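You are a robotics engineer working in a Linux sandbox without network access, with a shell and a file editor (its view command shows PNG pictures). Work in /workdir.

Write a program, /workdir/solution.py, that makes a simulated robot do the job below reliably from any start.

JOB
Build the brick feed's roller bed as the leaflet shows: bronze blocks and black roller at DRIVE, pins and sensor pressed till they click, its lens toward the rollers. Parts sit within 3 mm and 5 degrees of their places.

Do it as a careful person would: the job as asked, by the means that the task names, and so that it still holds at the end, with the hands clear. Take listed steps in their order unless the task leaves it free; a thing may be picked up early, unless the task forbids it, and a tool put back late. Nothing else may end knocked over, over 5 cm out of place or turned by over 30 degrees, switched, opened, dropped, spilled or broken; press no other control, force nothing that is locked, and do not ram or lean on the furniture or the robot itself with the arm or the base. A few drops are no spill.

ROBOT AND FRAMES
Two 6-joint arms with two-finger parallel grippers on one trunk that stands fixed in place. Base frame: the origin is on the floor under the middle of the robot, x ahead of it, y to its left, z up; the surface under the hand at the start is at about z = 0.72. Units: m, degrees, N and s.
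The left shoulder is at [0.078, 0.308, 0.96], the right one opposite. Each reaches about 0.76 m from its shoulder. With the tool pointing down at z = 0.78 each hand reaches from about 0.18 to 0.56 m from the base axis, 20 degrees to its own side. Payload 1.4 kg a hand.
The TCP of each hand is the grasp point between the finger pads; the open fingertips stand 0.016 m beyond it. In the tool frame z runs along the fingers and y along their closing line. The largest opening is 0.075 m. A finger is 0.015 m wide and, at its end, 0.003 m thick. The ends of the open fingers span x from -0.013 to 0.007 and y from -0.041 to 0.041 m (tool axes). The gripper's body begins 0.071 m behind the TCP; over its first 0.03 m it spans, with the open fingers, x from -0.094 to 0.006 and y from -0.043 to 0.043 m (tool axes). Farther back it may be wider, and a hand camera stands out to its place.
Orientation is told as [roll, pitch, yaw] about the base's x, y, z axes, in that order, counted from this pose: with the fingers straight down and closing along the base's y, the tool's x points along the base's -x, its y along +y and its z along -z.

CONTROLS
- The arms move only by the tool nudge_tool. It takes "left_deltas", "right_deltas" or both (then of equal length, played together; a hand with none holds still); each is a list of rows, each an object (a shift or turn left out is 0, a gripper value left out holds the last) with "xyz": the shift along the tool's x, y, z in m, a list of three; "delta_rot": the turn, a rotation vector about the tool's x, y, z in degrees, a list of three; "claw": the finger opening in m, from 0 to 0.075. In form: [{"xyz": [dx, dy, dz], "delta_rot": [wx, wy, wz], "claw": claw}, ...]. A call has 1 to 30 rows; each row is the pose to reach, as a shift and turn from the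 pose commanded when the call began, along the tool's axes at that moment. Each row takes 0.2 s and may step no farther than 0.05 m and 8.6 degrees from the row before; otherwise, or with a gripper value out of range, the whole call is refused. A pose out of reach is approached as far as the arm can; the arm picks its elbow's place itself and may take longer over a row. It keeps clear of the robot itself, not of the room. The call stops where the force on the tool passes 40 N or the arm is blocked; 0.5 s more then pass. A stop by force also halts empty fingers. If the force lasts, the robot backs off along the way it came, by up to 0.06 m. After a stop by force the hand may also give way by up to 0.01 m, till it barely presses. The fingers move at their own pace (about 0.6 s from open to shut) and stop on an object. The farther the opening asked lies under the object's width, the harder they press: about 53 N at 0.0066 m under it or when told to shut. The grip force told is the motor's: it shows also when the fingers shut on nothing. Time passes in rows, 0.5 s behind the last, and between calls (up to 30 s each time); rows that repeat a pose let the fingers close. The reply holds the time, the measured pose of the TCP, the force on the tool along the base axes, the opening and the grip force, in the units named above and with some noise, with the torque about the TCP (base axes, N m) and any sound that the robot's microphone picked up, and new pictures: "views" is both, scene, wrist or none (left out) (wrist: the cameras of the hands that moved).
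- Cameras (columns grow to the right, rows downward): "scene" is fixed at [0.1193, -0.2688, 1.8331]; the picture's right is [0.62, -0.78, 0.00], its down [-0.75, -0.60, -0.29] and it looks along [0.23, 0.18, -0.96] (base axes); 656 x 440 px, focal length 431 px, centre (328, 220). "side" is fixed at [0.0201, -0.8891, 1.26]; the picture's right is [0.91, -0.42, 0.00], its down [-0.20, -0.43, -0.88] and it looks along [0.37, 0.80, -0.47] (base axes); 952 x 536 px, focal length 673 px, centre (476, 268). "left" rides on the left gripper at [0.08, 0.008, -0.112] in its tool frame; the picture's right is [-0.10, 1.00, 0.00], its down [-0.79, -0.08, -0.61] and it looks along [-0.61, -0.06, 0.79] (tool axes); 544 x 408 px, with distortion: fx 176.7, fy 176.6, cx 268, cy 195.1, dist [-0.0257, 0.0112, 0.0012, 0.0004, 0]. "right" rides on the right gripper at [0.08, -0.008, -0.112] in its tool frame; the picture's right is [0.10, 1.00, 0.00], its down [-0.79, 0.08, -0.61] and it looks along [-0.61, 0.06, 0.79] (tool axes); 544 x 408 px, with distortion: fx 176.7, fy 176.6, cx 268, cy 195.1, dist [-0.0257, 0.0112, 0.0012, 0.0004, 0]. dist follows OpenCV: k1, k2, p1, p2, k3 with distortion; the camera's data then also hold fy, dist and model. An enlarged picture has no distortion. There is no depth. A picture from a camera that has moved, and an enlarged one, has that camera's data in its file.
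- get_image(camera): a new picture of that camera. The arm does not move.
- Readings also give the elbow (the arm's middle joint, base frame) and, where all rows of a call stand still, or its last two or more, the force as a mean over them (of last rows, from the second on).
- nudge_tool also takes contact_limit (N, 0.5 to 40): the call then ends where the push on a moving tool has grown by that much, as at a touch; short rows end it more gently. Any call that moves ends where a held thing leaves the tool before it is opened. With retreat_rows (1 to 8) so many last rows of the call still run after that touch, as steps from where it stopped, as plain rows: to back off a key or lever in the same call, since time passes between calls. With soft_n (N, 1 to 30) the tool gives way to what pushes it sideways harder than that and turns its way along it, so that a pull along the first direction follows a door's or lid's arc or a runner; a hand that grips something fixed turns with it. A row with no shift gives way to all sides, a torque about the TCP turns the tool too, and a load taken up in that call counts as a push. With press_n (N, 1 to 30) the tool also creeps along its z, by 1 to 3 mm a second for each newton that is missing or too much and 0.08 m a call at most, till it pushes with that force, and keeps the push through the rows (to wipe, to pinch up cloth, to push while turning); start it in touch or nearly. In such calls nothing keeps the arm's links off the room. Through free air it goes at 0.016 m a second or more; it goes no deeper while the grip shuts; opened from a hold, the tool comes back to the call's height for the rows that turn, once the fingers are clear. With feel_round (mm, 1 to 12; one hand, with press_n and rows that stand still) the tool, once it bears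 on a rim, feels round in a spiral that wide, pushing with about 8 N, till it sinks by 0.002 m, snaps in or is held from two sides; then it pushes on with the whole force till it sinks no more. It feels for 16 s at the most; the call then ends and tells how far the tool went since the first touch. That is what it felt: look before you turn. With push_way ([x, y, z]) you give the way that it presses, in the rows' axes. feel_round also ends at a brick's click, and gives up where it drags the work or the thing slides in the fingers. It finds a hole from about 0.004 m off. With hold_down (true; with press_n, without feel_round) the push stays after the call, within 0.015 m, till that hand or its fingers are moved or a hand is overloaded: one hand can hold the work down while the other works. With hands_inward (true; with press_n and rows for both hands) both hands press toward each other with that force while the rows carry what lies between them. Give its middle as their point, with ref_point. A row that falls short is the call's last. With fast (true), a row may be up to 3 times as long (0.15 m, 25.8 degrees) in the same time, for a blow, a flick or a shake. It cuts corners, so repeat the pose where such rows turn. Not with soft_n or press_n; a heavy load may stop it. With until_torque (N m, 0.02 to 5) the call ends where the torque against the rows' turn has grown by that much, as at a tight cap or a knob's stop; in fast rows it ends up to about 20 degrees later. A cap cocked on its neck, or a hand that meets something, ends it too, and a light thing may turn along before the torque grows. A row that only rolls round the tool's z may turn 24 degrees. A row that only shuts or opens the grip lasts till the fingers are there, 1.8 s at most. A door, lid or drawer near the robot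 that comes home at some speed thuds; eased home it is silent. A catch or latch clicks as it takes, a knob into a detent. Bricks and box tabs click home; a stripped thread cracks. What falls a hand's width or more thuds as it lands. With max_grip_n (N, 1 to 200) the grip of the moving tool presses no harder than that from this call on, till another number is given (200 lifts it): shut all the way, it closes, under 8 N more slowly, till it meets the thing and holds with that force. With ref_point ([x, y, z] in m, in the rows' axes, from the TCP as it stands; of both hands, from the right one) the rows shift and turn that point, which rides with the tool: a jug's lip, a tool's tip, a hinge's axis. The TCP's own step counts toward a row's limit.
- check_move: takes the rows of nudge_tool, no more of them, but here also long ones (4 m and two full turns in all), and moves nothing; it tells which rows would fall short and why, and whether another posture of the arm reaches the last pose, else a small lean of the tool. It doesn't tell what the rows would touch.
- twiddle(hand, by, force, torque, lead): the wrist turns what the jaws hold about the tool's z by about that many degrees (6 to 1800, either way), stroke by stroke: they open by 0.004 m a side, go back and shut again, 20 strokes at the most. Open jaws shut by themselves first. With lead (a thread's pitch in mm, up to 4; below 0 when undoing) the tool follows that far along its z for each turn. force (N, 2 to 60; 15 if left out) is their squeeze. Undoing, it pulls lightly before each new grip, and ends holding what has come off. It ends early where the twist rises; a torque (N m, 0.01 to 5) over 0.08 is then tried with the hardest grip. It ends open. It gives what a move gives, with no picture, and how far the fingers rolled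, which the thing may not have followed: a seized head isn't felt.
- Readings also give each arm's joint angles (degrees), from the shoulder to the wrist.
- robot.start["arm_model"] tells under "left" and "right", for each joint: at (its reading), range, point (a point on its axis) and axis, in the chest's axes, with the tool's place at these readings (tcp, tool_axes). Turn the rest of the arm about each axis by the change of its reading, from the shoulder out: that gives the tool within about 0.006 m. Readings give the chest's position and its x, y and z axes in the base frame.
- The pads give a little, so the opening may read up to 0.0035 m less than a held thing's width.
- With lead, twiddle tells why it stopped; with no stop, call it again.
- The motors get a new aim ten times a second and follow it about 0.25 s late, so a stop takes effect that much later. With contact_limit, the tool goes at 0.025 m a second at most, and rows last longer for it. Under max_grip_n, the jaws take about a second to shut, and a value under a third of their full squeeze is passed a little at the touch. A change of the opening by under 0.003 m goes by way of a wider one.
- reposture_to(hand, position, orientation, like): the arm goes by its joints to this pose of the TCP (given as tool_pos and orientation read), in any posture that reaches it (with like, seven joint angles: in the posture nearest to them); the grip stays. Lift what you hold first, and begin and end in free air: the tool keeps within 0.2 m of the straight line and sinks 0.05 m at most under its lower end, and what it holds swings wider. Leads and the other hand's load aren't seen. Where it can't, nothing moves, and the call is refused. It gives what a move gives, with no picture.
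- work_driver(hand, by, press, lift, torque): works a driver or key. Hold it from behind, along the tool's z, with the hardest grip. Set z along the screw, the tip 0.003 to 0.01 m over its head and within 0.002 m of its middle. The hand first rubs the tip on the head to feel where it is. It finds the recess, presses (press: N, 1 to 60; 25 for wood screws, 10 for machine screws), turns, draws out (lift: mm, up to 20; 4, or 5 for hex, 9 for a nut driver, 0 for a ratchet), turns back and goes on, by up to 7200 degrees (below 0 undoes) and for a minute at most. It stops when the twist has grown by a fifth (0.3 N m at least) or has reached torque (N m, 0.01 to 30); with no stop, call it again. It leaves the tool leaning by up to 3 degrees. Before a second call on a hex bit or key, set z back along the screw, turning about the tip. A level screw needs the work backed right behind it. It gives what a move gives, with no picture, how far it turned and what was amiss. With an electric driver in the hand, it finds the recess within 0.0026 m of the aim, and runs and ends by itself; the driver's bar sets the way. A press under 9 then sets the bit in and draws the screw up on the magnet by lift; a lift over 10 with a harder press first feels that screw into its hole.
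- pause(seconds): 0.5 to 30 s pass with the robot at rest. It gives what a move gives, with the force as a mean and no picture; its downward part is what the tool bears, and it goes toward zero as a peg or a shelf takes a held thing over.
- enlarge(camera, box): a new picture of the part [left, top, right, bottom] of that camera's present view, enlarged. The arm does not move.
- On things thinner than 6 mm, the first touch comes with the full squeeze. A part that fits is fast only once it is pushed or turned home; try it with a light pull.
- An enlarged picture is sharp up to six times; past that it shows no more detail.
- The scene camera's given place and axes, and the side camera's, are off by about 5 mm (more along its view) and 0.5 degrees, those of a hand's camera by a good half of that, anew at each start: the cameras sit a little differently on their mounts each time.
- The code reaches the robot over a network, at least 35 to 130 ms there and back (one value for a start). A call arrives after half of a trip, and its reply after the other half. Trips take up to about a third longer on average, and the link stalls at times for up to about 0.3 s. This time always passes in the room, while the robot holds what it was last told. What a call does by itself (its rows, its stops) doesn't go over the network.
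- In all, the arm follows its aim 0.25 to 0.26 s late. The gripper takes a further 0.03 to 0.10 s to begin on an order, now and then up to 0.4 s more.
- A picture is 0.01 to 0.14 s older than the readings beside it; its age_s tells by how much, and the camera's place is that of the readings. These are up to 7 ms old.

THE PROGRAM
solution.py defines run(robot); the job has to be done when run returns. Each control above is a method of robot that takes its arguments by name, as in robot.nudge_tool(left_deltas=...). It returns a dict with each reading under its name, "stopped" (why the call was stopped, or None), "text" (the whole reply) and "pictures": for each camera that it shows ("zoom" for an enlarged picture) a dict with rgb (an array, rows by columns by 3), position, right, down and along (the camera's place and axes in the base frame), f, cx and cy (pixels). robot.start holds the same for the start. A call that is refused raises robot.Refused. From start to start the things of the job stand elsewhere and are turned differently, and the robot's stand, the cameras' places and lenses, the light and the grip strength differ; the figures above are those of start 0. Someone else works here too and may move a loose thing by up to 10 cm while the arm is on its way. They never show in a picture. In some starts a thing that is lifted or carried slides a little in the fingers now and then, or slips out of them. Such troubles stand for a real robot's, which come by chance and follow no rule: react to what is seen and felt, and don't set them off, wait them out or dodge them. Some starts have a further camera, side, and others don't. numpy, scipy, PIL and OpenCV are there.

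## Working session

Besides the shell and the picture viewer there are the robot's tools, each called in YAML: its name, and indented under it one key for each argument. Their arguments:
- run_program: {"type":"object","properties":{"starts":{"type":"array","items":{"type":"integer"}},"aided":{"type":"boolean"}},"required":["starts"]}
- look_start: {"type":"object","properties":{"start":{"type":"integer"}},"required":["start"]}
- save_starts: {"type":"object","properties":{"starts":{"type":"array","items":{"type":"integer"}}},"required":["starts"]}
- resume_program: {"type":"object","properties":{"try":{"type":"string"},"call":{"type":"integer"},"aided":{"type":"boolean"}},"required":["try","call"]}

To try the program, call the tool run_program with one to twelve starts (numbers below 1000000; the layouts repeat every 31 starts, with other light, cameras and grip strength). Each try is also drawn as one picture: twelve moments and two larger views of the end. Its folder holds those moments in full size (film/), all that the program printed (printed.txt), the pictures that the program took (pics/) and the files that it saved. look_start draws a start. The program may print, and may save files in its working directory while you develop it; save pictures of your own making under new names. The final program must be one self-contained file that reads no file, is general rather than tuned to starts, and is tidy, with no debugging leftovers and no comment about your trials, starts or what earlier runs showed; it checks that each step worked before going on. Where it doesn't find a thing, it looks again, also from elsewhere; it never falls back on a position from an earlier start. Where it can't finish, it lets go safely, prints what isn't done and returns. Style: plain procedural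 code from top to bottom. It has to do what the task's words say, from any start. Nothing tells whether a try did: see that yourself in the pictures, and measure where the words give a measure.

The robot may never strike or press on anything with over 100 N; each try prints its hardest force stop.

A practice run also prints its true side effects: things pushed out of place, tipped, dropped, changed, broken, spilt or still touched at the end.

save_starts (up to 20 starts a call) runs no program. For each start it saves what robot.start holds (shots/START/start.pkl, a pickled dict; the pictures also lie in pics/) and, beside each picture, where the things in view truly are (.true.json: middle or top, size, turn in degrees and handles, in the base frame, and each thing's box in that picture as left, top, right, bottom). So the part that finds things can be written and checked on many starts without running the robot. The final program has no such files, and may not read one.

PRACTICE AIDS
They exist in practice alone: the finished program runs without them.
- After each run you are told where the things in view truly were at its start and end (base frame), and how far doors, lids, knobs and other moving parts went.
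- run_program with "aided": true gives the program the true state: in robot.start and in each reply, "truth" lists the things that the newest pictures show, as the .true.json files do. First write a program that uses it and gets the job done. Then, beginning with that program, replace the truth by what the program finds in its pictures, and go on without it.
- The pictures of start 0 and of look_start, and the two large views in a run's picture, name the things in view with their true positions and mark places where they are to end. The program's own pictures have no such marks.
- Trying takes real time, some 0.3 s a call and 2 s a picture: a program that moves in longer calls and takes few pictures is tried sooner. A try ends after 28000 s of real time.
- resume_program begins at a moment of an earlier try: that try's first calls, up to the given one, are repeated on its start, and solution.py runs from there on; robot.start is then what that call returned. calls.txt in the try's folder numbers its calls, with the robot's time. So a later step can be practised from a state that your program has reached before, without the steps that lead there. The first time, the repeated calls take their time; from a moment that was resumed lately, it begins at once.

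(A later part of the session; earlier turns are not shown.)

```bash
cd /workdir; cat src/things.py src/survey.py
```

```text
# ------------------------------------------------------------------ the frame and the parts

BENCH = 0.72
WALL_TOP = 56.0


def frame_shape():
    pieces = [box((-81.6, 81.6), (-134.5, 134.5), (0, 6.2)), box((86, 118), (-15.8, 15.8), (0, 49.9)), box((89, 115.3), (-13.45, 13.45), (49.9, 59.8))]
    holes = []
    for x in (-70, 70):
        wall = (x - 5.95, x + 5.95)
        pieces.append(box(wall, (-134.5, 134.5), (6.2, 29.9)))
        for a, b in ((-134.5, -102.3), (-77.7, -42.3), (-17.7, 17.7), (42.3, 77.7), (102.3, 134.5)):
            pieces.append(np.vstack([box(wall, (a, b), (29.9, WALL_TOP - 1.95)),
                                     box(wall, (a + 1.35 * (a > -134), b - 1.35 * (b < 134)), (WALL_TOP,))]))
        for side in (-1, 1):
            holes.append(ring(x, 121.9 * side, WALL_TOP, 3.5))
            pieces.append(rod([(WALL_TOP, 2.95), (61, 2.95), (63.3, 1.3)], at=(x, 60 * side, 0), sides=12))
    return make_shape(pieces, holes)


def block_shape():
    pieces = [box((-4.28, 4.28), (-9.17, 9.17), (-12.75, -0.35))]
    for side in (-1, 1):
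        for end, across in ((12, (-6.42, 6.42)), (15, (6.42, 9.17)), (15, (-9.17, -6.42))):
            pieces.append(np.vstack([box((4.28 * side, end * side), across, (-12.75, 9.75)), box((6.15 * side, end * side), across, (12.75,))]))
    return make_shape(pieces, step=1.0)


def roller_shape(pulley):
    pieces = [rod([(-56, 17.2), (-55, 18), (55, 18), (56, 17.2)], 0, sides=36)]
    for side in (-1, 1):
        pieces += [rod([(56 * side, 16), (59.5 * side, 16)], 0), rod([(59.5 * side, 4), (82.5 * side, 4)], 0, sides=16)]
    return make_shape(pieces + [rod([(83, 14), (95, 14)], 0)] * pulley)


FRAME = frame_shape()
BLOCK = block_shape()
BAR = make_shape([box((-134.8, 134.8), (-8.05, 8.05), (-4.9, 4.9))], [ring(x, 0, z, 3.4) for x in (-121.9, -60, 60, 121.9) for z in (-4.9, 4.9)])
PIN = make_shape([rod([(-8.3, 7.85), (5.1, 7.85), (8.3, 6.65)]), rod([(-8.3, 2.85), (-24.2, 2.85), (-28, 1.5)], sides=12)], step=1.0)
SENSOR = make_shape([box((-9.75, 9.75), (-9.85, 9.85), (-20.6, 20.6)), rod([(9.75, 6), (12.75, 6)], 0, (0, 0, 9.5))], step=1.0)
HOLDER = make_shape([box((-84.5, 84.5), (-11.5, 11.5), (-11, 11))])

UPRIGHT, OVER = np.eye(4), turn(EX, 180)
ON_FACE, ON_END = turn(EX, 90), turn(EY, 90)
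BLOCK_RESTS = [UPRIGHT, OVER, ON_FACE, ON_END]
SENSOR_RESTS = [UPRIGHT, ON_FACE, inverse(ON_FACE), inverse(ON_END), OVER, turn(EY, 83)]

# For each kind: its shape, the colours of its pieces, the ways it can rest, how many there are, its half width, how high
# its wooden stand holds it (mm) and what share of its outline is too faint to show.
KINDS = {
    "holder": dict(shape=HOLDER, colours=["wood"], rests=[UPRIGHT], count=1, half=11),
    "drive roller": dict(shape=roller_shape(1), colours=["black", "black", "steel", "black", "steel", "bronze"], rests=[UPRIGHT], count=1, half=18, stand=2),
    "steel roller": dict(shape=roller_shape(0), colours=["steel"] * 5, rests=[UPRIGHT], count=3, half=18, stand=2, faint=0.13),
    "bar": dict(shape=BAR, colours=["yellow"], rests=[UPRIGHT], count=2, half=8, stand=8),
    "sensor": dict(shape=SENSOR, colours=["grey", "red"], rests=SENSOR_RESTS, count=1, half=10),
    "pin": dict(shape=PIN, colours=["red", "steel"], rests=[turn(EY, a) for a in (90, 0, 180, 25, 50, 115)], count=4, half=8),
    "bronze block": dict(shape=BLOCK, colours=["bronze"] * 7, rests=BLOCK_RESTS, count=2, half=9),
    "nylon block": dict(shape=BLOCK, colours=["white"] * 7, rests=BLOCK_RESTS, count=6, half=9),
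}


# How a kind can be held: the closing axis, the width there, and spots (place, how far the fingertips reach past it, cost).
BLOCK_SPOTS = [((0, 0, 9), 6, 0.05), ((0, 0, 6), 6, 0), ((0, 0, -6), 6, 0.1), ((0, 0, 0), 3, 0.15), ((0, 0, 3), -3, 1.0)]
HOLDS = {
    "block": [(EX, 30, BLOCK_SPOTS), (EY, 18.5, BLOCK_SPOTS)],
    "roller": [(EY, 36, [((0, 0, 0), 9, 0), ((18, 0, 0), 9, 0.3), ((-18, 0, 0), 9, 0.3)])],
    "bar": [(EY, 16, [((x, 0, 0), depth, abs(x) / 150 + (4 - depth) / 20) for x in (0, 20, -20, 60, -60) for depth in (4, 1.5, -1)])],
    "pin": [(EY, 16, [((0, 0, 0), 5.5, 0), ((0, 0, 0), 3, 0.1), ((0, 0, 3), 3.5, 0.15), ((0, 0, 0), 0.5, 0.7)]),
            (EY, 6, [((0, 0, -18), 4, 0.8)]), (EZ, 36, [((0, 0, -10), 5, 0.8), ((0, 0, -10), 3, 1.0)])],
    "sensor": [(EY, 20, [((0, 0, 9), 7, 0), ((0, 0, 13), 6, 0.1), ((0, 0, 0), 5, 0.15), ((0, 0, -10), 6, 0.1)]),
               (EX, 20, [((0, 0, -10), 6, 0.2), ((0, 0, -14), 5, 0.3)]), (EX, 23, [((1.5, 0, 9.5), 6, 0.6)])],
}


def family(name):
    return name.split()[-1]


def corners_of(shape, T):
    return carry(T, np.vstack(shape["pieces"]))


def resting(shape, T, level):
    """The pose T, raised or lowered until the shape stands on the level."""
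    return pose(EZ * (level - corners_of(shape, T)[:, 2].min())) @ T


def solids(things):
    return [(thing["shape"], thing["T"]) for thing in things]


def of_kind(things, name):
    return [thing for thing in things if thing["kind"] == name]


def near_any(T, things, millimetres):
    return any(np.linalg.norm(thing["T"][:3, 3] - T[:3, 3]) < millimetres * MM for thing in things)


def without(things, one):
    return [thing for thing in things if thing is not one]


# ------------------------------------------------------------------ finding things in a view

AREA = box((170, 835), (-640, 480), (1000 * BENCH,)) * MM
WORLD = {"things": [], "built": [], "bench colour": {}, "shunned": [], "mirages": [], "snapped": False}


def silhouette(view, things, grow=0):
    mask = np.zeros(view["rgb"].shape[:2], np.uint8)
    for shape, T in things:
        for piece in shape["pieces"]:
            points = carry(T, piece)
            if ((points - view["T"][:3, 3]) @ view["T"][:3, 2]).min() > 0.01:
                cv2.fillConvexPoly(mask, cv2.convexHull(np.round(16 * project(view, points)).astype(np.int32)), 1, shift=4)
    return grown(mask, grow)


def disc(radius):
    return cv2.getStructuringElement(cv2.MORPH_ELLIPSE, (2 * int(round(radius)) + 1,) * 2)


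def grown(mask, radius):
    return cv2.dilate(mask.astype(np.uint8), disc(radius)) > 0


def pixels_per_mm(view, point):
    return view["f"][0] * MM / max((point - view["T"][:3, 3]) @ view["T"][:3, 2], 0.05)


def bench_scale(view):
    return pixels_per_mm(view, on_level(view, np.array(view["rgb"].shape[1::-1]) / 2, BENCH))


def over_bench(view):
    """The pixels that look at the work area."""
    h, w = view["rgb"].shape[:2]
    spots = on_level(view, 4 * np.indices((w // 4, h // 4)).T + 2, BENCH)
    inside = ((spots[..., :2] > AREA.min(0)[:2]) & (spots[..., :2] < AREA.max(0)[:2])).all(2) & ((spots - view["T"][:3, 3]) @ view["T"][:3, 2] > 0)
    return cv2.resize(inside.astype(np.uint8), (w, h), interpolation=cv2.INTER_NEAREST) > 0


def crop(view, shape, T, margin):
    """The part of a view round a shape, with a margin in millimetres."""
    uv, border = project(view, corners_of(shape, T)), margin * pixels_per_mm(view, T[:3, 3]) + 8
    h, w = view["rgb"].shape[:2]
    (x0, y0), (x1, y1) = np.clip(uv.min(0) - border, 0, (w - 16, h - 16)).astype(int), np.clip(uv.max(0) + border, 16, (w, h)).astype(int)
    return dict(view, rgb=view["rgb"][y0:max(y1, y0 + 16), x0:max(x1, x0 + 16)], c=view["c"] - (x0, y0), memo={})


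def smooth_patches(view):
    """Labels of the patches that no edge crosses; 0 marks the edges."""
    slope = 0
    for channel in cv2.split(view["rgb"]):
        image = cv2.GaussianBlur(tones({"rgb": channel, "memo": {}}), (0, 0), 1.0)
        slope = np.maximum(slope, cv2.magnitude(cv2.Sobel(image, cv2.CV_32F, 1, 0), cv2.Sobel(image, cv2.CV_32F, 0, 1)) / 8)
    edges = (slope > max(0.8, 3 * np.median(slope[slope > 0]))).astype(np.uint8)
    return cv2.connectedComponents(1 - cv2.morphologyEx(edges, cv2.MORPH_CLOSE, disc(2)), connectivity=4)[1]


def colour_masks(view, camera):
    """Which pixels have which colour, judged against the green of the bench. Glare counts as bench."""
    if "masks" not in view["memo"]:
        patches = smooth_patches(view)
        u, light, v = (np.log(cv2.GaussianBlur(channel.astype(np.float32), (0, 0), 0.8) + 8) for channel in cv2.split(view["rgb"]))
        u, v, light = u - light, v - light, (u + light + v) / 3
        if camera not in WORLD["bench colour"]:
            green = (u < -0.03) & (v < -0.03) & (light > 3)
            WORLD["bench colour"][camera] = np.median(u[green]), np.median(v[green])
        u, v = u - WORLD["bench colour"][camera][0], v - WORLD["bench colour"][camera][1]
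        green = (np.abs(u) < 0.065) & (v > -0.14) & (v < 0.08)
        sizes = np.bincount(patches.ravel())
        greenness = np.bincount(patches[green], minlength=len(sizes)) / np.maximum(sizes, 1)
        share, total = (cv2.GaussianBlur(a[::8, ::8].astype(np.float32), (0, 0), 10) for a in (green, green * light))
        light -= cv2.resize((total + 1e-4 * np.median(light)) / (share + 1e-4), light.shape[::-1])
        bench = green | (patches > 0) & (greenness > 0.15)[patches] & (u < 0.25) & ((light > (-0.15 if camera == "scene" else 0.6)) | (u < 0.1))
        plain = ~bench & (u > 0) & (u < 0.25) & (v > -0.06) & (v < 0.27)
        view["memo"]["masks"] = {
            "bench": bench, "steel": plain, "frame": plain & (v > 0.1) & (light > -0.3), "black": plain & (light < -0.15),
            "grey": plain & (u > 0.11) & (v > 0.08) | (light < -0.6) & (u < 0.25) & (v > -0.06),
            "white": plain & (u > 0.1) & ((v < 0.095) & (light > -0.5) | (view["rgb"].min(2) > 215)),
            "wood": (u > 0.23) & (u < 0.55) & (v < 0.01) & (v > -0.36), "red": (u > 0.4) & (v > -0.1),
            "yellow": (u > 0.18) & (u < 0.42) & (v < -0.38), "bronze": (u > 0.22) & (u < 0.75) & (v < -0.3), "cloth": (u > 0.62) & (v < -0.3)}
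    return view["memo"]["masks"]


def find_frame(view, masks):
    """The frame's pose as the view tells it, or None."""
    cells = np.stack(np.meshgrid(np.arange(0.25, 0.85, 0.005), np.arange(-0.5, 0.45, 0.005), [BENCH + 0.03], indexing="ij"), -1)[:, :, 0]
    grey = sample(masks["frame"].astype(np.float32), project(view, cells))
    x, y = np.mgrid[-40:41, -40:41] * 5.0
    tries = []
    for yaw in range(-90, 90, 6):
        a, b = np.abs(x * np.cos(yaw * DEG) + y * np.sin(yaw * DEG)), np.abs(y * np.cos(yaw * DEG) - x * np.sin(yaw * DEG))
        fit = cv2.filter2D(grey, -1, 2.0 * ((a < 78) & (b < 135)) - ((a < 100) & (b < 157)), borderType=cv2.BORDER_CONSTANT)
        tries.append((fit.max(), yaw, cells.reshape(-1, 3)[fit.argmax()]))
    _, yaw, middle = max(tries, key=lambda t: t[0])
    T = pose((*middle[:2], BENCH)) @ turn(EZ, yaw)
    view = crop(view, FRAME, T, 70)
    found = [locate(view, FRAME, T @ turn(EZ, flip), spread_of(7, (0.5, 0.5, 3)), rounds=4) for flip in (0, 180)]
    T, _, share = max(found, key=lambda f: f[2])
    return T if share > 0.6 else None


def stencil(view, kind, T, window, scale):
    """For each colour of a kind, where it shows in a scaled window of the view."""
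    low, size = window
    names = sorted(set(kind["colours"]))
    labels = np.zeros(size[::-1], np.uint8)
    pieces = [carry(T, piece) for piece in kind["shape"]["pieces"]]
    for k in np.argsort([-np.linalg.norm(piece.mean(0) - view["T"][:3, 3]) for piece in pieces]):
        hull = cv2.convexHull(np.round(16 * ((project(view, pieces[k]) - low) * scale - 0.5)).astype(np.int32))
        cv2.fillConvexPoly(labels, hull, names.index(kind["colours"][k]) + 1, shift=4)
    return {name: (labels == k + 1).astype(np.float32) for k, name in enumerate(names)}


def match_rests(view, votes, kind, seed):
    """For each way of resting, the pose near the pixel seed whose outline covers most of the right colours."""
    shape = kind["shape"]
    middle = on_level(view, seed, BENCH + kind["half"] * MM)
    reach = (shape["radius"] + np.linalg.norm(shape["middle"])) / MM
    per_mm = pixels_per_mm(view, middle)
    step = max(0.8, reach / 50)
    scale, half, play = 1 / (step * per_mm), int(1.3 * reach / step), int(0.75 * reach / step)
    to_window = np.array([[scale, 0, half + play - 0.5 - scale * seed[0]], [0, scale, half + play - 0.5 - scale * seed[1]]])
    gain = {name: cv2.warpAffine(votes[name], to_window, (2 * (half + play),) * 2).astype(np.float32) - 1 for name in kind["colours"]}
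    best = []
    for rest in kind["rests"]:
        tries = []
        for yaw in np.arange(0, 360 if len(set(kind["colours"])) > 1 or shape is BLOCK else 180, min(10.0, 300 / reach)):
            T = resting(shape, pose(middle) @ turn(EZ, yaw) @ rest, BENCH + 0.7 * kind.get("stand", 0) * MM)
            T[:3, 3] = on_level(view, seed, T[2, 3])
            drawn = stencil(view, kind, T, (seed - half / scale, (2 * half,) * 2), scale)
            fit = sum(cv2.matchTemplate(gain[name], drawn[name], cv2.TM_CCORR) * (1 + 3 * (name != kind["colours"][0]) * (name != "steel"))
                      for name in drawn)
            T[:3, 3] = on_level(view, seed + (np.array(cv2.minMaxLoc(fit)[3]) - play) / scale, T[2, 3])
            tries.append((fit.max(), fit.max() / sum(d.sum() for d in drawn.values()), T))
        best.append(max(tries, key=lambda t: t[0]))
    return [(gained / max(b[0] for b in best), filled, T) for gained, filled, T in best if filled > 0.25]


def sinking(shape, T, others):
    """How many millimetres deep points all over a shape are in the bench or in other things."""
    points = carry(T, shape["pieces"][0] if shape is PIN else shape["points"][::1 + len(shape["points"]) // 500])
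    near = [(other, at) for other, at in others if np.linalg.norm(carry(at, other["middle"]) - T[:3, 3]) < other["radius"] + shape["radius"] + 0.02]
    return -np.min([points[:, 2] - BENCH + 1.5 * MM] + [depth_in(other, carry(inverse(at), points)).min(1) for other, at in near], 0) / MM


def set_down(view, shape, T, others):
    """Slides a pose along the line of sight until the shape lies on something; None if nothing would hold it."""
    way = view["T"][:3, 3] - T[:3, 3]

    def sunk(lift):
        return sinking(shape, pose(way / way[2] * lift * MM) @ T, others).max() > 2

    lift = next((lift for lift in range(0, 90, 1 + (shape["radius"] > 0.05)) if not sunk(lift)), 0)
    return pose(way / way[2] * (lift + 2 * (lift > 0)) * MM) @ T if sunk(lift - 12) else None


def leanings(view, shape, T):
    """The poses of a long part that show on the same line of the picture as T, and the covariance that spans them."""
    normal = unit(np.cross(T[:3, 0], view["T"][:3, 3] - T[:3, 3]))
    spread = ray_spread(view, T, 2, 10, 2, 2) + spread_in(np.outer(*[np.r_[0, 0, 0, normal * 10 * DEG]] * 2), pose(T[:3, 3]), T)
    poses = [turned(T, normal, tilt) for tilt in (12, -12, 24, -24, 40, -40)]
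    for P in poses:
        P[:] = P @ turn(EX, -np.arctan2(P[2, 1], P[2, 2]) / DEG)
        P[:3, 3] = on_level(view, project(view, T[:3, 3]), resting(shape, P, BENCH)[2, 3])
    return poses, spread


def ray_spread(view, T, aside, along, tilt, yaw):
    """The covariance of a pose that is less sure along the line of sight (millimetres and degrees)."""
    way = np.r_[unit(view["T"][:3, 3] - T[:3, 3]), 0, 0, 0] * along * MM
    return spread_in(spread_of((aside, aside, 0.5), (tilt, tilt, yaw)) + np.outer(way, way), pose(T[:3, 3]), T)


def fit_at(view, votes, name, seed, others):
    """The thing of a kind that best explains the view near the pixel seed, or None."""
    kind, fits = KINDS[name], []
    shape, reach = kind["shape"], kind["shape"]["radius"] / MM
    for gained, filled, T in match_rests(view, votes, kind, seed):
        askew = np.abs(T[2, :3]).max() < 0.99
        usual = 0.06 * (T[2, 2] > 0.9) * (shape is not PIN) - 0.04 * askew
        T = set_down(view, shape, T, others) if gained > 0.7 else None
        if T is None:
            continue
        near = crop(view, shape, T, 25)
        spread = ray_spread(view, T, max(1.5, reach / 30), 1 + 0.4 * kind.get("stand", 0) + 2 * askew, 1 + 7 * askew, min(6, 200 / reach))
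        ways = [(*locate(near, shape, T, spread, others, 1 + (reach > 60))[::2], 0)]
        aloft = int(T[2, 3] > BENCH + 0.028)
        if "stand" in kind and filled > 0.35 and (ways[0][1] < 0.7 or aloft):
            poses, doubt = leanings(view, shape, T)
            poses = [P for P in [T] + [set_down(view, shape, P, others) for P in poses] if P is not None and P[2, 3] < T[2, 3] + 0.03]
            ways = ways[aloft:] + [(*locate(near, shape, P, spread / 2 + doubt / 4, others)[::2], doubt) for P in poses]
        for T, share, doubt in ways:
            fits.append((share + 0.5 * gained + usual - 0.12 * np.any(doubt), {"kind": name, "shape": shape, "T": T, "doubt": doubt, "sure": share + kind.get("faint", 0) + 0.5 * min(filled, 0.8)}))
    return max(fits, key=lambda f: f[0])[1] if fits else None


def find_kind(view, votes, name, count, others, least):
    """Up to count things of a kind, the surest first. For each colour the pixels vote 2 if they have it, 0 if not and 1 if they can't tell."""
    kind, found = KINDS[name], []
    per_mm = bench_scale(view)
    size = int(1.3 * kind["half"] * per_mm) | 1
    length = int(max(size, kind["shape"]["radius"] / MM * per_mm)) | 1
    colour = (votes[kind["colours"][0]] == 2).astype(np.float32)
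    dense = cv2.blur(colour, (size, size))
    merit = (dense > 0.5) * (2 + 3 * dense + 2 * cv2.blur(colour, (length, length)) - 6 * cv2.blur(colour, (4 * length, 4 * length)))
    for _ in range(count + 20):
        _, top, _, seed = cv2.minMaxLoc(merit)
        if top <= 0 or sum(thing["sure"] > 1.15 for thing in found) >= count:
            break
        cv2.circle(merit, seed, max(size, length // 3), 0, -1)
        thing = fit_at(view, votes, name, np.array(seed, float), others + solids(found))
        if thing and thing["sure"] > least:
            found.append(thing)
            covered = silhouette(view, solids([thing]), per_mm)
            merit[covered] = 0
            for vote in votes.values():
                vote[covered] = 0
    return sorted(found, key=lambda thing: -thing["sure"])[:count]


def large_areas(view, masks, blind):
    """The pixels of the leaflets and of cloth."""
    per_mm = bench_scale(view) / 2
    areas, inside = [], over_bench(view)
    for mask, least, sides in ((masks["white"] & inside, 30, 4), (masks["cloth"], 15, 8)):
        small = cv2.morphologyEx((mask & ~blind)[::2, ::2].astype(np.uint8), cv2.MORPH_CLOSE, disc(2 * per_mm))
        cv2.drawContours(small, cv2.findContours(small, cv2.RETR_EXTERNAL, cv2.CHAIN_APPROX_SIMPLE)[0], -1, 1, -1)
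        whole = np.zeros_like(small)
        for contour in cv2.findContours(cv2.morphologyEx(small, cv2.MORPH_OPEN, disc(least * per_mm)), cv2.RETR_EXTERNAL, cv2.CHAIN_APPROX_SIMPLE)[0]:
            hull = cv2.convexHull(contour)
            simple = [cv2.approxPolyN(hull, n) for n in range(sides, min(len(hull), 9))]
            cv2.fillConvexPoly(whole, next((p for p in simple if cv2.contourArea(p) < 1.03 * cv2.contourArea(hull)), hull), 1)
        areas.append(cv2.resize(cv2.dilate(whole, disc(1)), mask.shape[::-1], interpolation=cv2.INTER_NEAREST) > 0)
    return areas


def taken_pixels(view, things, colour):
    """Where known parts show something that could be taken for a colour."""
    like = {"red": ["red"], "yellow": ["yellow", "bronze"], "bronze": ["yellow", "bronze"]}.get(colour)
    return silhouette(view, [({"pieces": [piece for piece, own in zip(thing["shape"]["pieces"], KINDS[thing["kind"]]["colours"]) if not like or own in like]}, thing["T"])
                             for thing in things if thing["kind"] not in ("frame", "holder")], 2)


def find_things(view, camera, wanted, known, blind, mirages=()):
    """The wanted things {kind: count} in a view, apart from the known ones, from mirages and from the blind pixels."""
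    masks = colour_masks(view, camera)
    paper, cloth = large_areas(view, masks, blind)
    free = over_bench(view) & ~(blind | paper | cloth)
    on_frame = silhouette(view, solids(of_kind(known, "frame") if camera != "scene" else []), 2)
    found = []
    for bleed, (name, count) in itertools.product((0, 6), wanted.items()):
        count -= sum(thing["kind"] == name for thing in found)
        if count > 0:
            real, votes = free & ~silhouette(view, solids(of_kind(mirages, name)), 2), {}
            for key in set(KINDS[name]["colours"]):
                taken = taken_pixels(view, known + found, key)
                shows = masks[key] & real & ~taken & ~(on_frame & (key in ("steel", "black", "grey") and not bleed))
                shows |= grown(shows, bleed * bench_scale(view)) & real & ~taken & ~masks["bench"]
                votes[key] = 2 * shows.astype(np.uint8) + (taken & masks[key])
            found += find_kind(view, votes, name, count, solids(known + found), 1.0 if bleed else 0.78)
    return found
```

```bash
cd /workdir; cat src/room.py src/motion.py
```

```text
# ------------------------------------------------------------------ the hand's shape and the room it has

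FINGER = [np.array([(x, y, z) for z, far, thick in rows for x in (7, far) for y in (0.5, 0.5 + thick)], float)
          for rows in (((16, -6, 2.7), (-11.5, -35, 7.5)), ((-11.5, -35, 7.5), (-32, -55, 16)), ((-32, -55, 16), (-47, -100, 23), (-66, -100, 25)))]
PALM = [box((-104, 14), (-54, 54), (-94, -62)), rod([(-205, 42), (-94, 42)], at=(-44, 0, 0), sides=10),
        box((-135, -44), (-45, 45), (-215, -135)), box((0, 80), (-14, 14), (-135, -112))]
CAMERA = carry(turn(EY, -38), box(*[(-15.5, 15.5)] * 3)) + (88, 0, -121)
GRID_CORNER, GRID_SIZE = np.array([0.0, -0.85]), (1000, 1700)
MARGINS = (-2, 0, 1.5, 3, 5, 8)


def skin(piece, spacing):
    """Points on the edges and faces of a convex piece, its corners first."""
    rng, points = np.random.default_rng(0), [piece * MM, make_shape([piece], step=spacing)["points"]]
    for a, b, c in piece[ConvexHull(piece).simplices]:
        count = int(np.linalg.norm(np.cross(b - a, c - a)) / (5 * spacing ** 2))
        points.append(rng.dirichlet((1, 1, 1), count) @ np.array([a, b, c]) * MM)
    return np.vstack(points)


FINGER_SKIN = np.vstack([skin(piece, spacing) for piece, spacing in zip(FINGER, (4, 8, 14))])
BODY_SKIN = {hand: np.vstack([skin(piece, 22) for piece in PALM] + [skin(CAMERA + 8.5 * side * EY, 10)]) for hand, side in SIDE.items()}


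def hand_points(hand, width):
    finger = FINGER_SKIN + EY * width / 2 * MM
    return np.vstack([finger, finger * (1, -1, 1), BODY_SKIN[hand]])


def fingers_shape(width):
    return make_shape([(piece + EY * width / 2) * (1, side, 1) for piece in FINGER for side in (-1, 1)], edges=False)


def cells_of(points):
    return np.clip(((points[..., :2] - GRID_CORNER) / MM).astype(np.int32), 0, np.array(GRID_SIZE, np.int32) - 1)


def stamp(heights, shape, T):
    """Raises a height map (millimetres over the bench) to the top of a shape."""
    back = inverse(T)
    for piece, planes in zip(shape["pieces"], np.split(shape["planes"], shape["first"][1:])):
        cells = cells_of(carry(T, piece))
        window = tuple(slice(a, b + 1) for a, b in zip(cells.min(0), cells.max(0)))
        xy = (np.moveaxis(np.mgrid[window], 0, -1) + 0.5) * MM + GRID_CORNER
        a, b, c, d = (planes @ back).T
        level = -(xy[..., :1] * a + xy[..., 1:] * b + d) / np.where(np.abs(c) < 1e-6, 1e-6, c)
        top, bottom = level[..., c > -1e-6].min(-1), level[..., c <= -1e-6].max(-1)
        heights[window] = np.maximum(heights[window], np.where(top >= bottom, (top - BENCH) / MM, 0))


def obstacles(without=None):
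    """Height maps (tenths of a millimetre) of all that stands on the bench but one thing, grown by each of the margins."""
    heights = WORLD["ground"].copy()
    for thing in WORLD["things"]:
        if thing is not without:
            stamp(heights, thing["shape"], thing["T"])
    maps = np.empty((*GRID_SIZE, len(MARGINS)), np.int16)
    for k, margin in enumerate(MARGINS):
        wide = (cv2.dilate if margin > 0 else cv2.erode)(heights, disc(abs(margin)))
        maps[..., k] = 10 * np.where(wide > 0, wide + margin / 2, min(1, 1 + margin))
    return maps


def headroom(maps, poses, points):
    """For each pose and each margin, how many millimetres the points stay above the obstacles."""
    out = []
    for chunk in np.array_split(np.float32(poses), 1 + len(poses) * len(points) // 100000):
        world = np.float32(points) @ chunk[:, :3, :3].transpose(0, 2, 1) + chunk[:, None, :3, 3]
        cells = cells_of(world)
        tops = np.int16((np.minimum(world[..., 2:], BENCH + 3) - BENCH) * (10 / MM))
        out.append((tops - maps[cells[..., 0], cells[..., 1]]).min(1) / 10)
    return np.vstack(out)


# ------------------------------------------------------------------ moving the arms

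# Each arm has a model of where it truly is: six joint offsets, six more that hold only nearby, the sag of three
# joints under weight and the place of its foot. Every look at a known thing improves it.
ARMS = {}
MOST_DROOP = np.array([1.0, 3.0, 2.0, 4.5, 3.0, 1.5])
STIFFNESS = np.array([1.4, 1.4, 1.4, 0.175, 0.175, 0.175])
NEARBY = np.array([0.3, 0.15, 0.15, 0.15, 0.25, 0.25])
STRETCH = np.array([0, -0.49, 1, -0.51, 0, 0])
PARKED = np.array([-80.0, 4, 98, 78, 90, 0])


class Mishap(Exception):
    """A step did not go as planned."""


def joint_terms(weight):
    return np.hstack([np.eye(6), np.eye(6), np.diag(weight)[:, 1:4]])


def friction(hand, q):
    """How many degrees each joint trails its command. The shoulder's friction grows with its load."""
    return np.array([0.18, 0.25 + 0.058 * chain(hand, q)[2][1], 0.3, 0.23, 0.38, 0.27])


def true_pose(hand, q=None):
    arm = ARMS[hand]
    q = arm["q"] if q is None else q
    return pose(arm["model"][15:] * MM) @ chain(hand, q + joint_terms(chain(hand, q)[2]) @ arm["model"][:15])[0]


def in_range(q):
    """The nearest joint angles that keep off the stops and off the elbow's dead point."""
    return np.clip(q + STRETCH * max(0, 21 - q[2]), LOWEST + 1, HIGHEST - 1)


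def joints_to(hand, T):
    """The joint readings at which the tool is truly at T, or as near as the joints go."""
    model = ARMS[hand]["model"]
    q = true = joints_for(hand, pose(-model[15:] * MM) @ T)[0]
    for _ in range(2):
        q = true - joint_terms(chain(hand, q)[2]) @ model[:15]
    return in_range(q)


def take_reading(hand, reply):
    arm, q = ARMS[hand], read_joints(reply, hand)
    keep = np.exp(-np.abs(q - arm["q"]) / 20 - np.minimum(np.abs(q - arm["q"]), 0.5) * 0.4)
    fade = np.r_[np.ones(6), keep, np.ones(6)]
    arm["model"] *= fade
    arm["doubt"] = arm["doubt"] * np.outer(fade, fade) + np.diag(np.r_[np.zeros(6), NEARBY ** 2 * (1 - keep ** 2), np.zeros(6)])
    arm.update(q=q, read=read_pose(reply, hand), width=reply[hand + "_width"] / MM, force=np.array(reply[hand + "_force"]))
    heard = str(reply.get("heard"))
    WORLD["snapped"] = (WORLD["snapped"] or "snap" in heard or "click" in heard) and "pop" not in heard


def command(robot, hand, q):
    """Sends an arm in free air to the joint angles q, which also settles what pose it is commanded to."""
    T = chain(hand, q)[0]
    angles = Rotation.from_matrix(T[:3, :3] @ DOWN).as_euler("xyz", degrees=True)
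    with contextlib.suppress(robot.Refused):
        take_reading(hand, robot.reposture_to(hand=hand, position=T[:3, 3].tolist(), orientation=angles.tolist(), like=np.insert(q, 2, 0).tolist()))
        ARMS[hand]["aim"] = q


def drive(robot, hand, path, claw=None, **options):
    """Plays a path of commanded joint angles. A stop is a mishap unless the options ask for one."""
    arm = ARMS[hand]
    for first in range(0, len(path), 30):
        back, rows = inverse(chain(hand, arm["aim"])[0]), []
        for q in path[first:first + 30]:
            twist = pose_twist(back @ chain(hand, q)[0])
            rows.append({"xyz": twist[:3].tolist(), "delta_rot": (twist[3:] / DEG).tolist(), **({} if claw is None else {"claw": claw * MM})})
        reply = robot.nudge_tool(**{hand + "_deltas": rows}, **options)
        take_reading(hand, reply)
        arm["aim"] = arm["q"] if reply["stopped"] else q
        if reply["stopped"] and not options:
            raise Mishap(reply["stopped"])
    return reply


def between(hand, a, b, pace=1.0):
    """Rows from the joint angles a to b."""
    J = chain(hand, (a + b) / 2)[1]
    count = 1 + int(max(np.abs(J[:3] * (b - a)).sum(1).max() / 0.035, np.linalg.norm(J[3:] @ (b - a)) / DEG / 6, np.abs(b - a).max() / 5) / pace)
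    return [a + (b - a) * (k + 1) / count for k in range(count)]


def straight(hand, a, b):
    """Joint angles along the straight way from the tool pose a to b."""
    twist = pose_twist(inverse(a) @ b)
    count = 1 + int(np.linalg.norm(twist[:3]) / 0.02)
    return [joints_to(hand, a @ twist_pose(twist * (k + 1) / count)) for k in range(count)]


def follow(robot, hand, stops, pace=1.0, claw=None, **options):
    """Moves through joint readings, with the commands running ahead by the droop and the friction."""
    arm = ARMS[hand]
    path, before = [arm["aim"]], arm["q"]
    for q in stops:
        play = friction(hand, q)
        lead = play * np.clip((q - before) / 0.15, -1, 1)
        path += between(hand, path[-1], in_range(q + arm["droop"] + lead), pace)
        before = q
    start = arm["q"]
    reply = drive(robot, hand, path[1:] + path[-1:], claw, **options)
    if not reply["stopped"]:
        lag = arm["aim"] - arm["q"]
        moved = (np.abs(arm["q"] - start) > 0.1) & (np.abs(lead) >= play)
        droop = np.where(moved, (arm["droop"] + lag - lead) / 2, np.clip(arm["droop"], lag - play, lag + play))
        arm["droop"] = np.clip(droop - STRETCH * (droop[2] - np.clip(droop[2], -2, 2)), -MOST_DROOP, MOST_DROOP)
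    return reply


def glide(robot, hand, T, pace=0.5, claw=None, **options):
    return follow(robot, hand, straight(hand, true_pose(hand), T), pace, claw, **options)


def settle(robot, hand, T, within, tries=5):
    """Brings the tool to a pose close by, to within so many millimetres along the base's axes."""
    for _ in range(tries):
        miss = pose_twist(inverse(T) @ true_pose(hand))
        if np.all(np.abs(T[:3, :3] @ miss[:3]) < np.array(within) * MM) and np.linalg.norm(miss[3:]) < 0.8 * DEG:
            return True
        glide(robot, hand, T)
    return False


def bear(robot, hand, T, force, point, rows=4):
    """Commands the tool beyond the pose T, so far that it pushes with a force at a point of the tool."""
    arm, q = ARMS[hand], joints_to(hand, T)
    torque = chain(hand, q)[1].T / DEG @ np.r_[force, np.cross(T[:3, :3] @ point, force)]
    give = torque / STIFFNESS
    lead = friction(hand, q) * np.clip((q + give - arm["q"]) / 0.3, -1, 1)
    aim = in_range(q + arm["droop"] + give + lead)
    rows = max(rows, len(between(hand, arm["aim"], aim, 0.4)))
    return drive(robot, hand, list(np.linspace(arm["aim"], aim, rows + 1)[1:]) + [aim])


def ease(robot, hand):
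    """Takes the push off a tool, so that it stays where it is."""
    arm = ARMS[hand]
    drive(robot, hand, between(hand, arm["aim"], arm["q"] + arm["droop"], 0.3))


def raised(T, millimetres):
    return pose(EZ * millimetres * MM) @ T


def travel(robot, hand, T, claw=None, needless=0):
    """Goes to a tool pose, as low as keeps the hand and its load well clear of everything. False if it is that near already (mm and degrees)."""
    arm, start = ARMS[hand], true_pose(hand)
    way = pose_twist(inverse(start) @ T)
    if max(np.linalg.norm(way[:3]) / MM, np.linalg.norm(way[3:]) / DEG) < needless:
        return False
    points = hand_points(hand, max(arm["width"], claw or 0))
    if arm["held"]:
        points = np.vstack([points, carry(arm["grip"], arm["held"]["shape"]["points"][::7])])
    maps = obstacles(arm["held"])
    for level in range(40, 320, 20):
        a, b = (raised(end, max(0, level - (end[2, 3] - BENCH) / MM)) for end in (start, T))
        qa, qb = joints_to(hand, a), joints_to(hand, b)
        if headroom(maps, np.array([true_pose(hand, q) for q in [qa] + between(hand, qa, qb, 0.5)]), points)[:, -1].min() > 14:
            break
    up, down = straight(hand, start, a), straight(hand, b, T)
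    follow(robot, hand, up + [qa, qb, qb] + down, claw=claw)
    return True


def squeeze(robot, hand, claw, **options):
    drive(robot, hand, [ARMS[hand]["aim"]] * 2, claw, **options)


def park(robot, hand):
    if np.abs(ARMS[hand]["q"] - PARKED).max() > 6:
        travel(robot, hand, true_pose(hand, PARKED))


# ------------------------------------------------------------------ looking with a hand's camera

TIPS = make_shape([box((-1, 1), (-1, 1), (-300, -299))], step=0.6, lines=[
    np.array([(-32, 38, -20), (-5.9, 38, 16), (6.9, 38, 16), (6.9, 40.6, 16), (6.9, 45.5, -11.5), (6.9, 51.1, -25)]) * (1, side, 1) for side in (-1, 1)])


def close_view(robot, hand, point, size):
    """An enlarged view of a hand's camera, about size millimetres wide at a point."""
    arm = ARMS[hand]
    wide = dict(arm["lens"], T=true_pose(hand) @ arm["mount"])
    full = np.array(wide["rgb"].shape[1::-1])
    half = full / 2 * np.clip(size * MM * wide["f"][0] / np.linalg.norm(point - wide["T"][:3, 3]) / full[0], 1 / 6, 0.6)
    middle = np.clip(project(wide, point), half, full - half)
    picture = robot.enlarge(camera=hand, box=[int(v) for v in (*(middle - half), *(middle + half))])["pictures"]["zoom"]
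    return make_view(picture, wide["T"] @ inverse(arm["read"] @ arm["told mount"]) @ camera_pose(picture))


def sway(hand, T):
    """How the terms of an arm's model move a thing that its camera sees at T."""
    arm = ARMS[hand]
    _, J, weight = chain(hand, arm["q"])
    J = np.hstack([J @ joint_terms(weight), np.eye(6, 3) * MM])
    lever = T[:3, 3] - true_pose(hand)[:3, 3]
    return np.vstack([T[:3, :3].T @ (J[:3] + np.cross(J[3:].T, lever).T), T[:3, :3].T @ J[3:]])


def in_the_way(hand, but):
    """What may hide a thing from a hand's camera."""
    arm, tool = ARMS[hand], true_pose(hand)
    if arm["held"]:
        arm["held"]["T"] = tool @ arm["grip"]
    return solids(thing for thing in WORLD["things"] if thing is not but) + [(fingers_shape(arm["width"] - 1.5), tool)]


def sight(hand, view, thing, spread, least=0.6, rounds=2):
    """Finds a thing in a view of a hand's camera and corrects both its pose and the arm's model. False if it isn't there."""
    arm, T = ARMS[hand], thing["T"]
    H = sway(hand, T)
    whole = H @ arm["doubt"] @ H.T + spread
    seen, cover, share = locate(view, thing["shape"], T, whole, in_the_way(hand, thing), rounds)
    if share < least:
        return False
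    gain, before = arm["doubt"] @ H.T @ np.linalg.inv(whole), true_pose(hand)
    arm["model"] -= gain @ pose_twist(inverse(T) @ seen)
    arm["doubt"] -= gain @ (whole - cover) @ gain.T
    moved = true_pose(hand) @ inverse(before)
    view["T"] = moved @ view["T"]
    if thing["kind"] != "frame":
        thing["T"] = moved @ seen
    return True


def wake(robot, hand):
    """Parks an arm and finds how its camera sits, by the open fingertips in its view."""
    q = read_joints(robot.start, hand)
    doubt = np.diag(np.r_[np.full(6, 2.0), NEARBY, np.full(3, 0.08), np.full(3, 10.0)] ** 2)
    arm = ARMS[hand] = {"q": q, "aim": q, "droop": np.zeros(6), "model": np.zeros(18), "doubt": doubt, "held": None}
    command(robot, hand, np.r_[-10, PARKED[1:]])
    picture = drive(robot, hand, [arm["aim"]] * 4, 75, views="wrist")["pictures"][hand]
    arm["lens"] = make_view(picture)
    colour_masks(arm["lens"], hand)
    arm["mount"] = arm["told mount"] = inverse(arm["read"]) @ camera_pose(picture)
    tool = true_pose(hand)
    seen, _, share = locate(close_view(robot, hand, tool[:3, 3], 125), TIPS, tool, spread_of(3, 0.25), rounds=4)
    if share > 0.5:
        arm["mount"] = inverse(seen) @ tool @ arm["mount"]
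    drive(robot, hand, between(hand, arm["aim"], PARKED))
```

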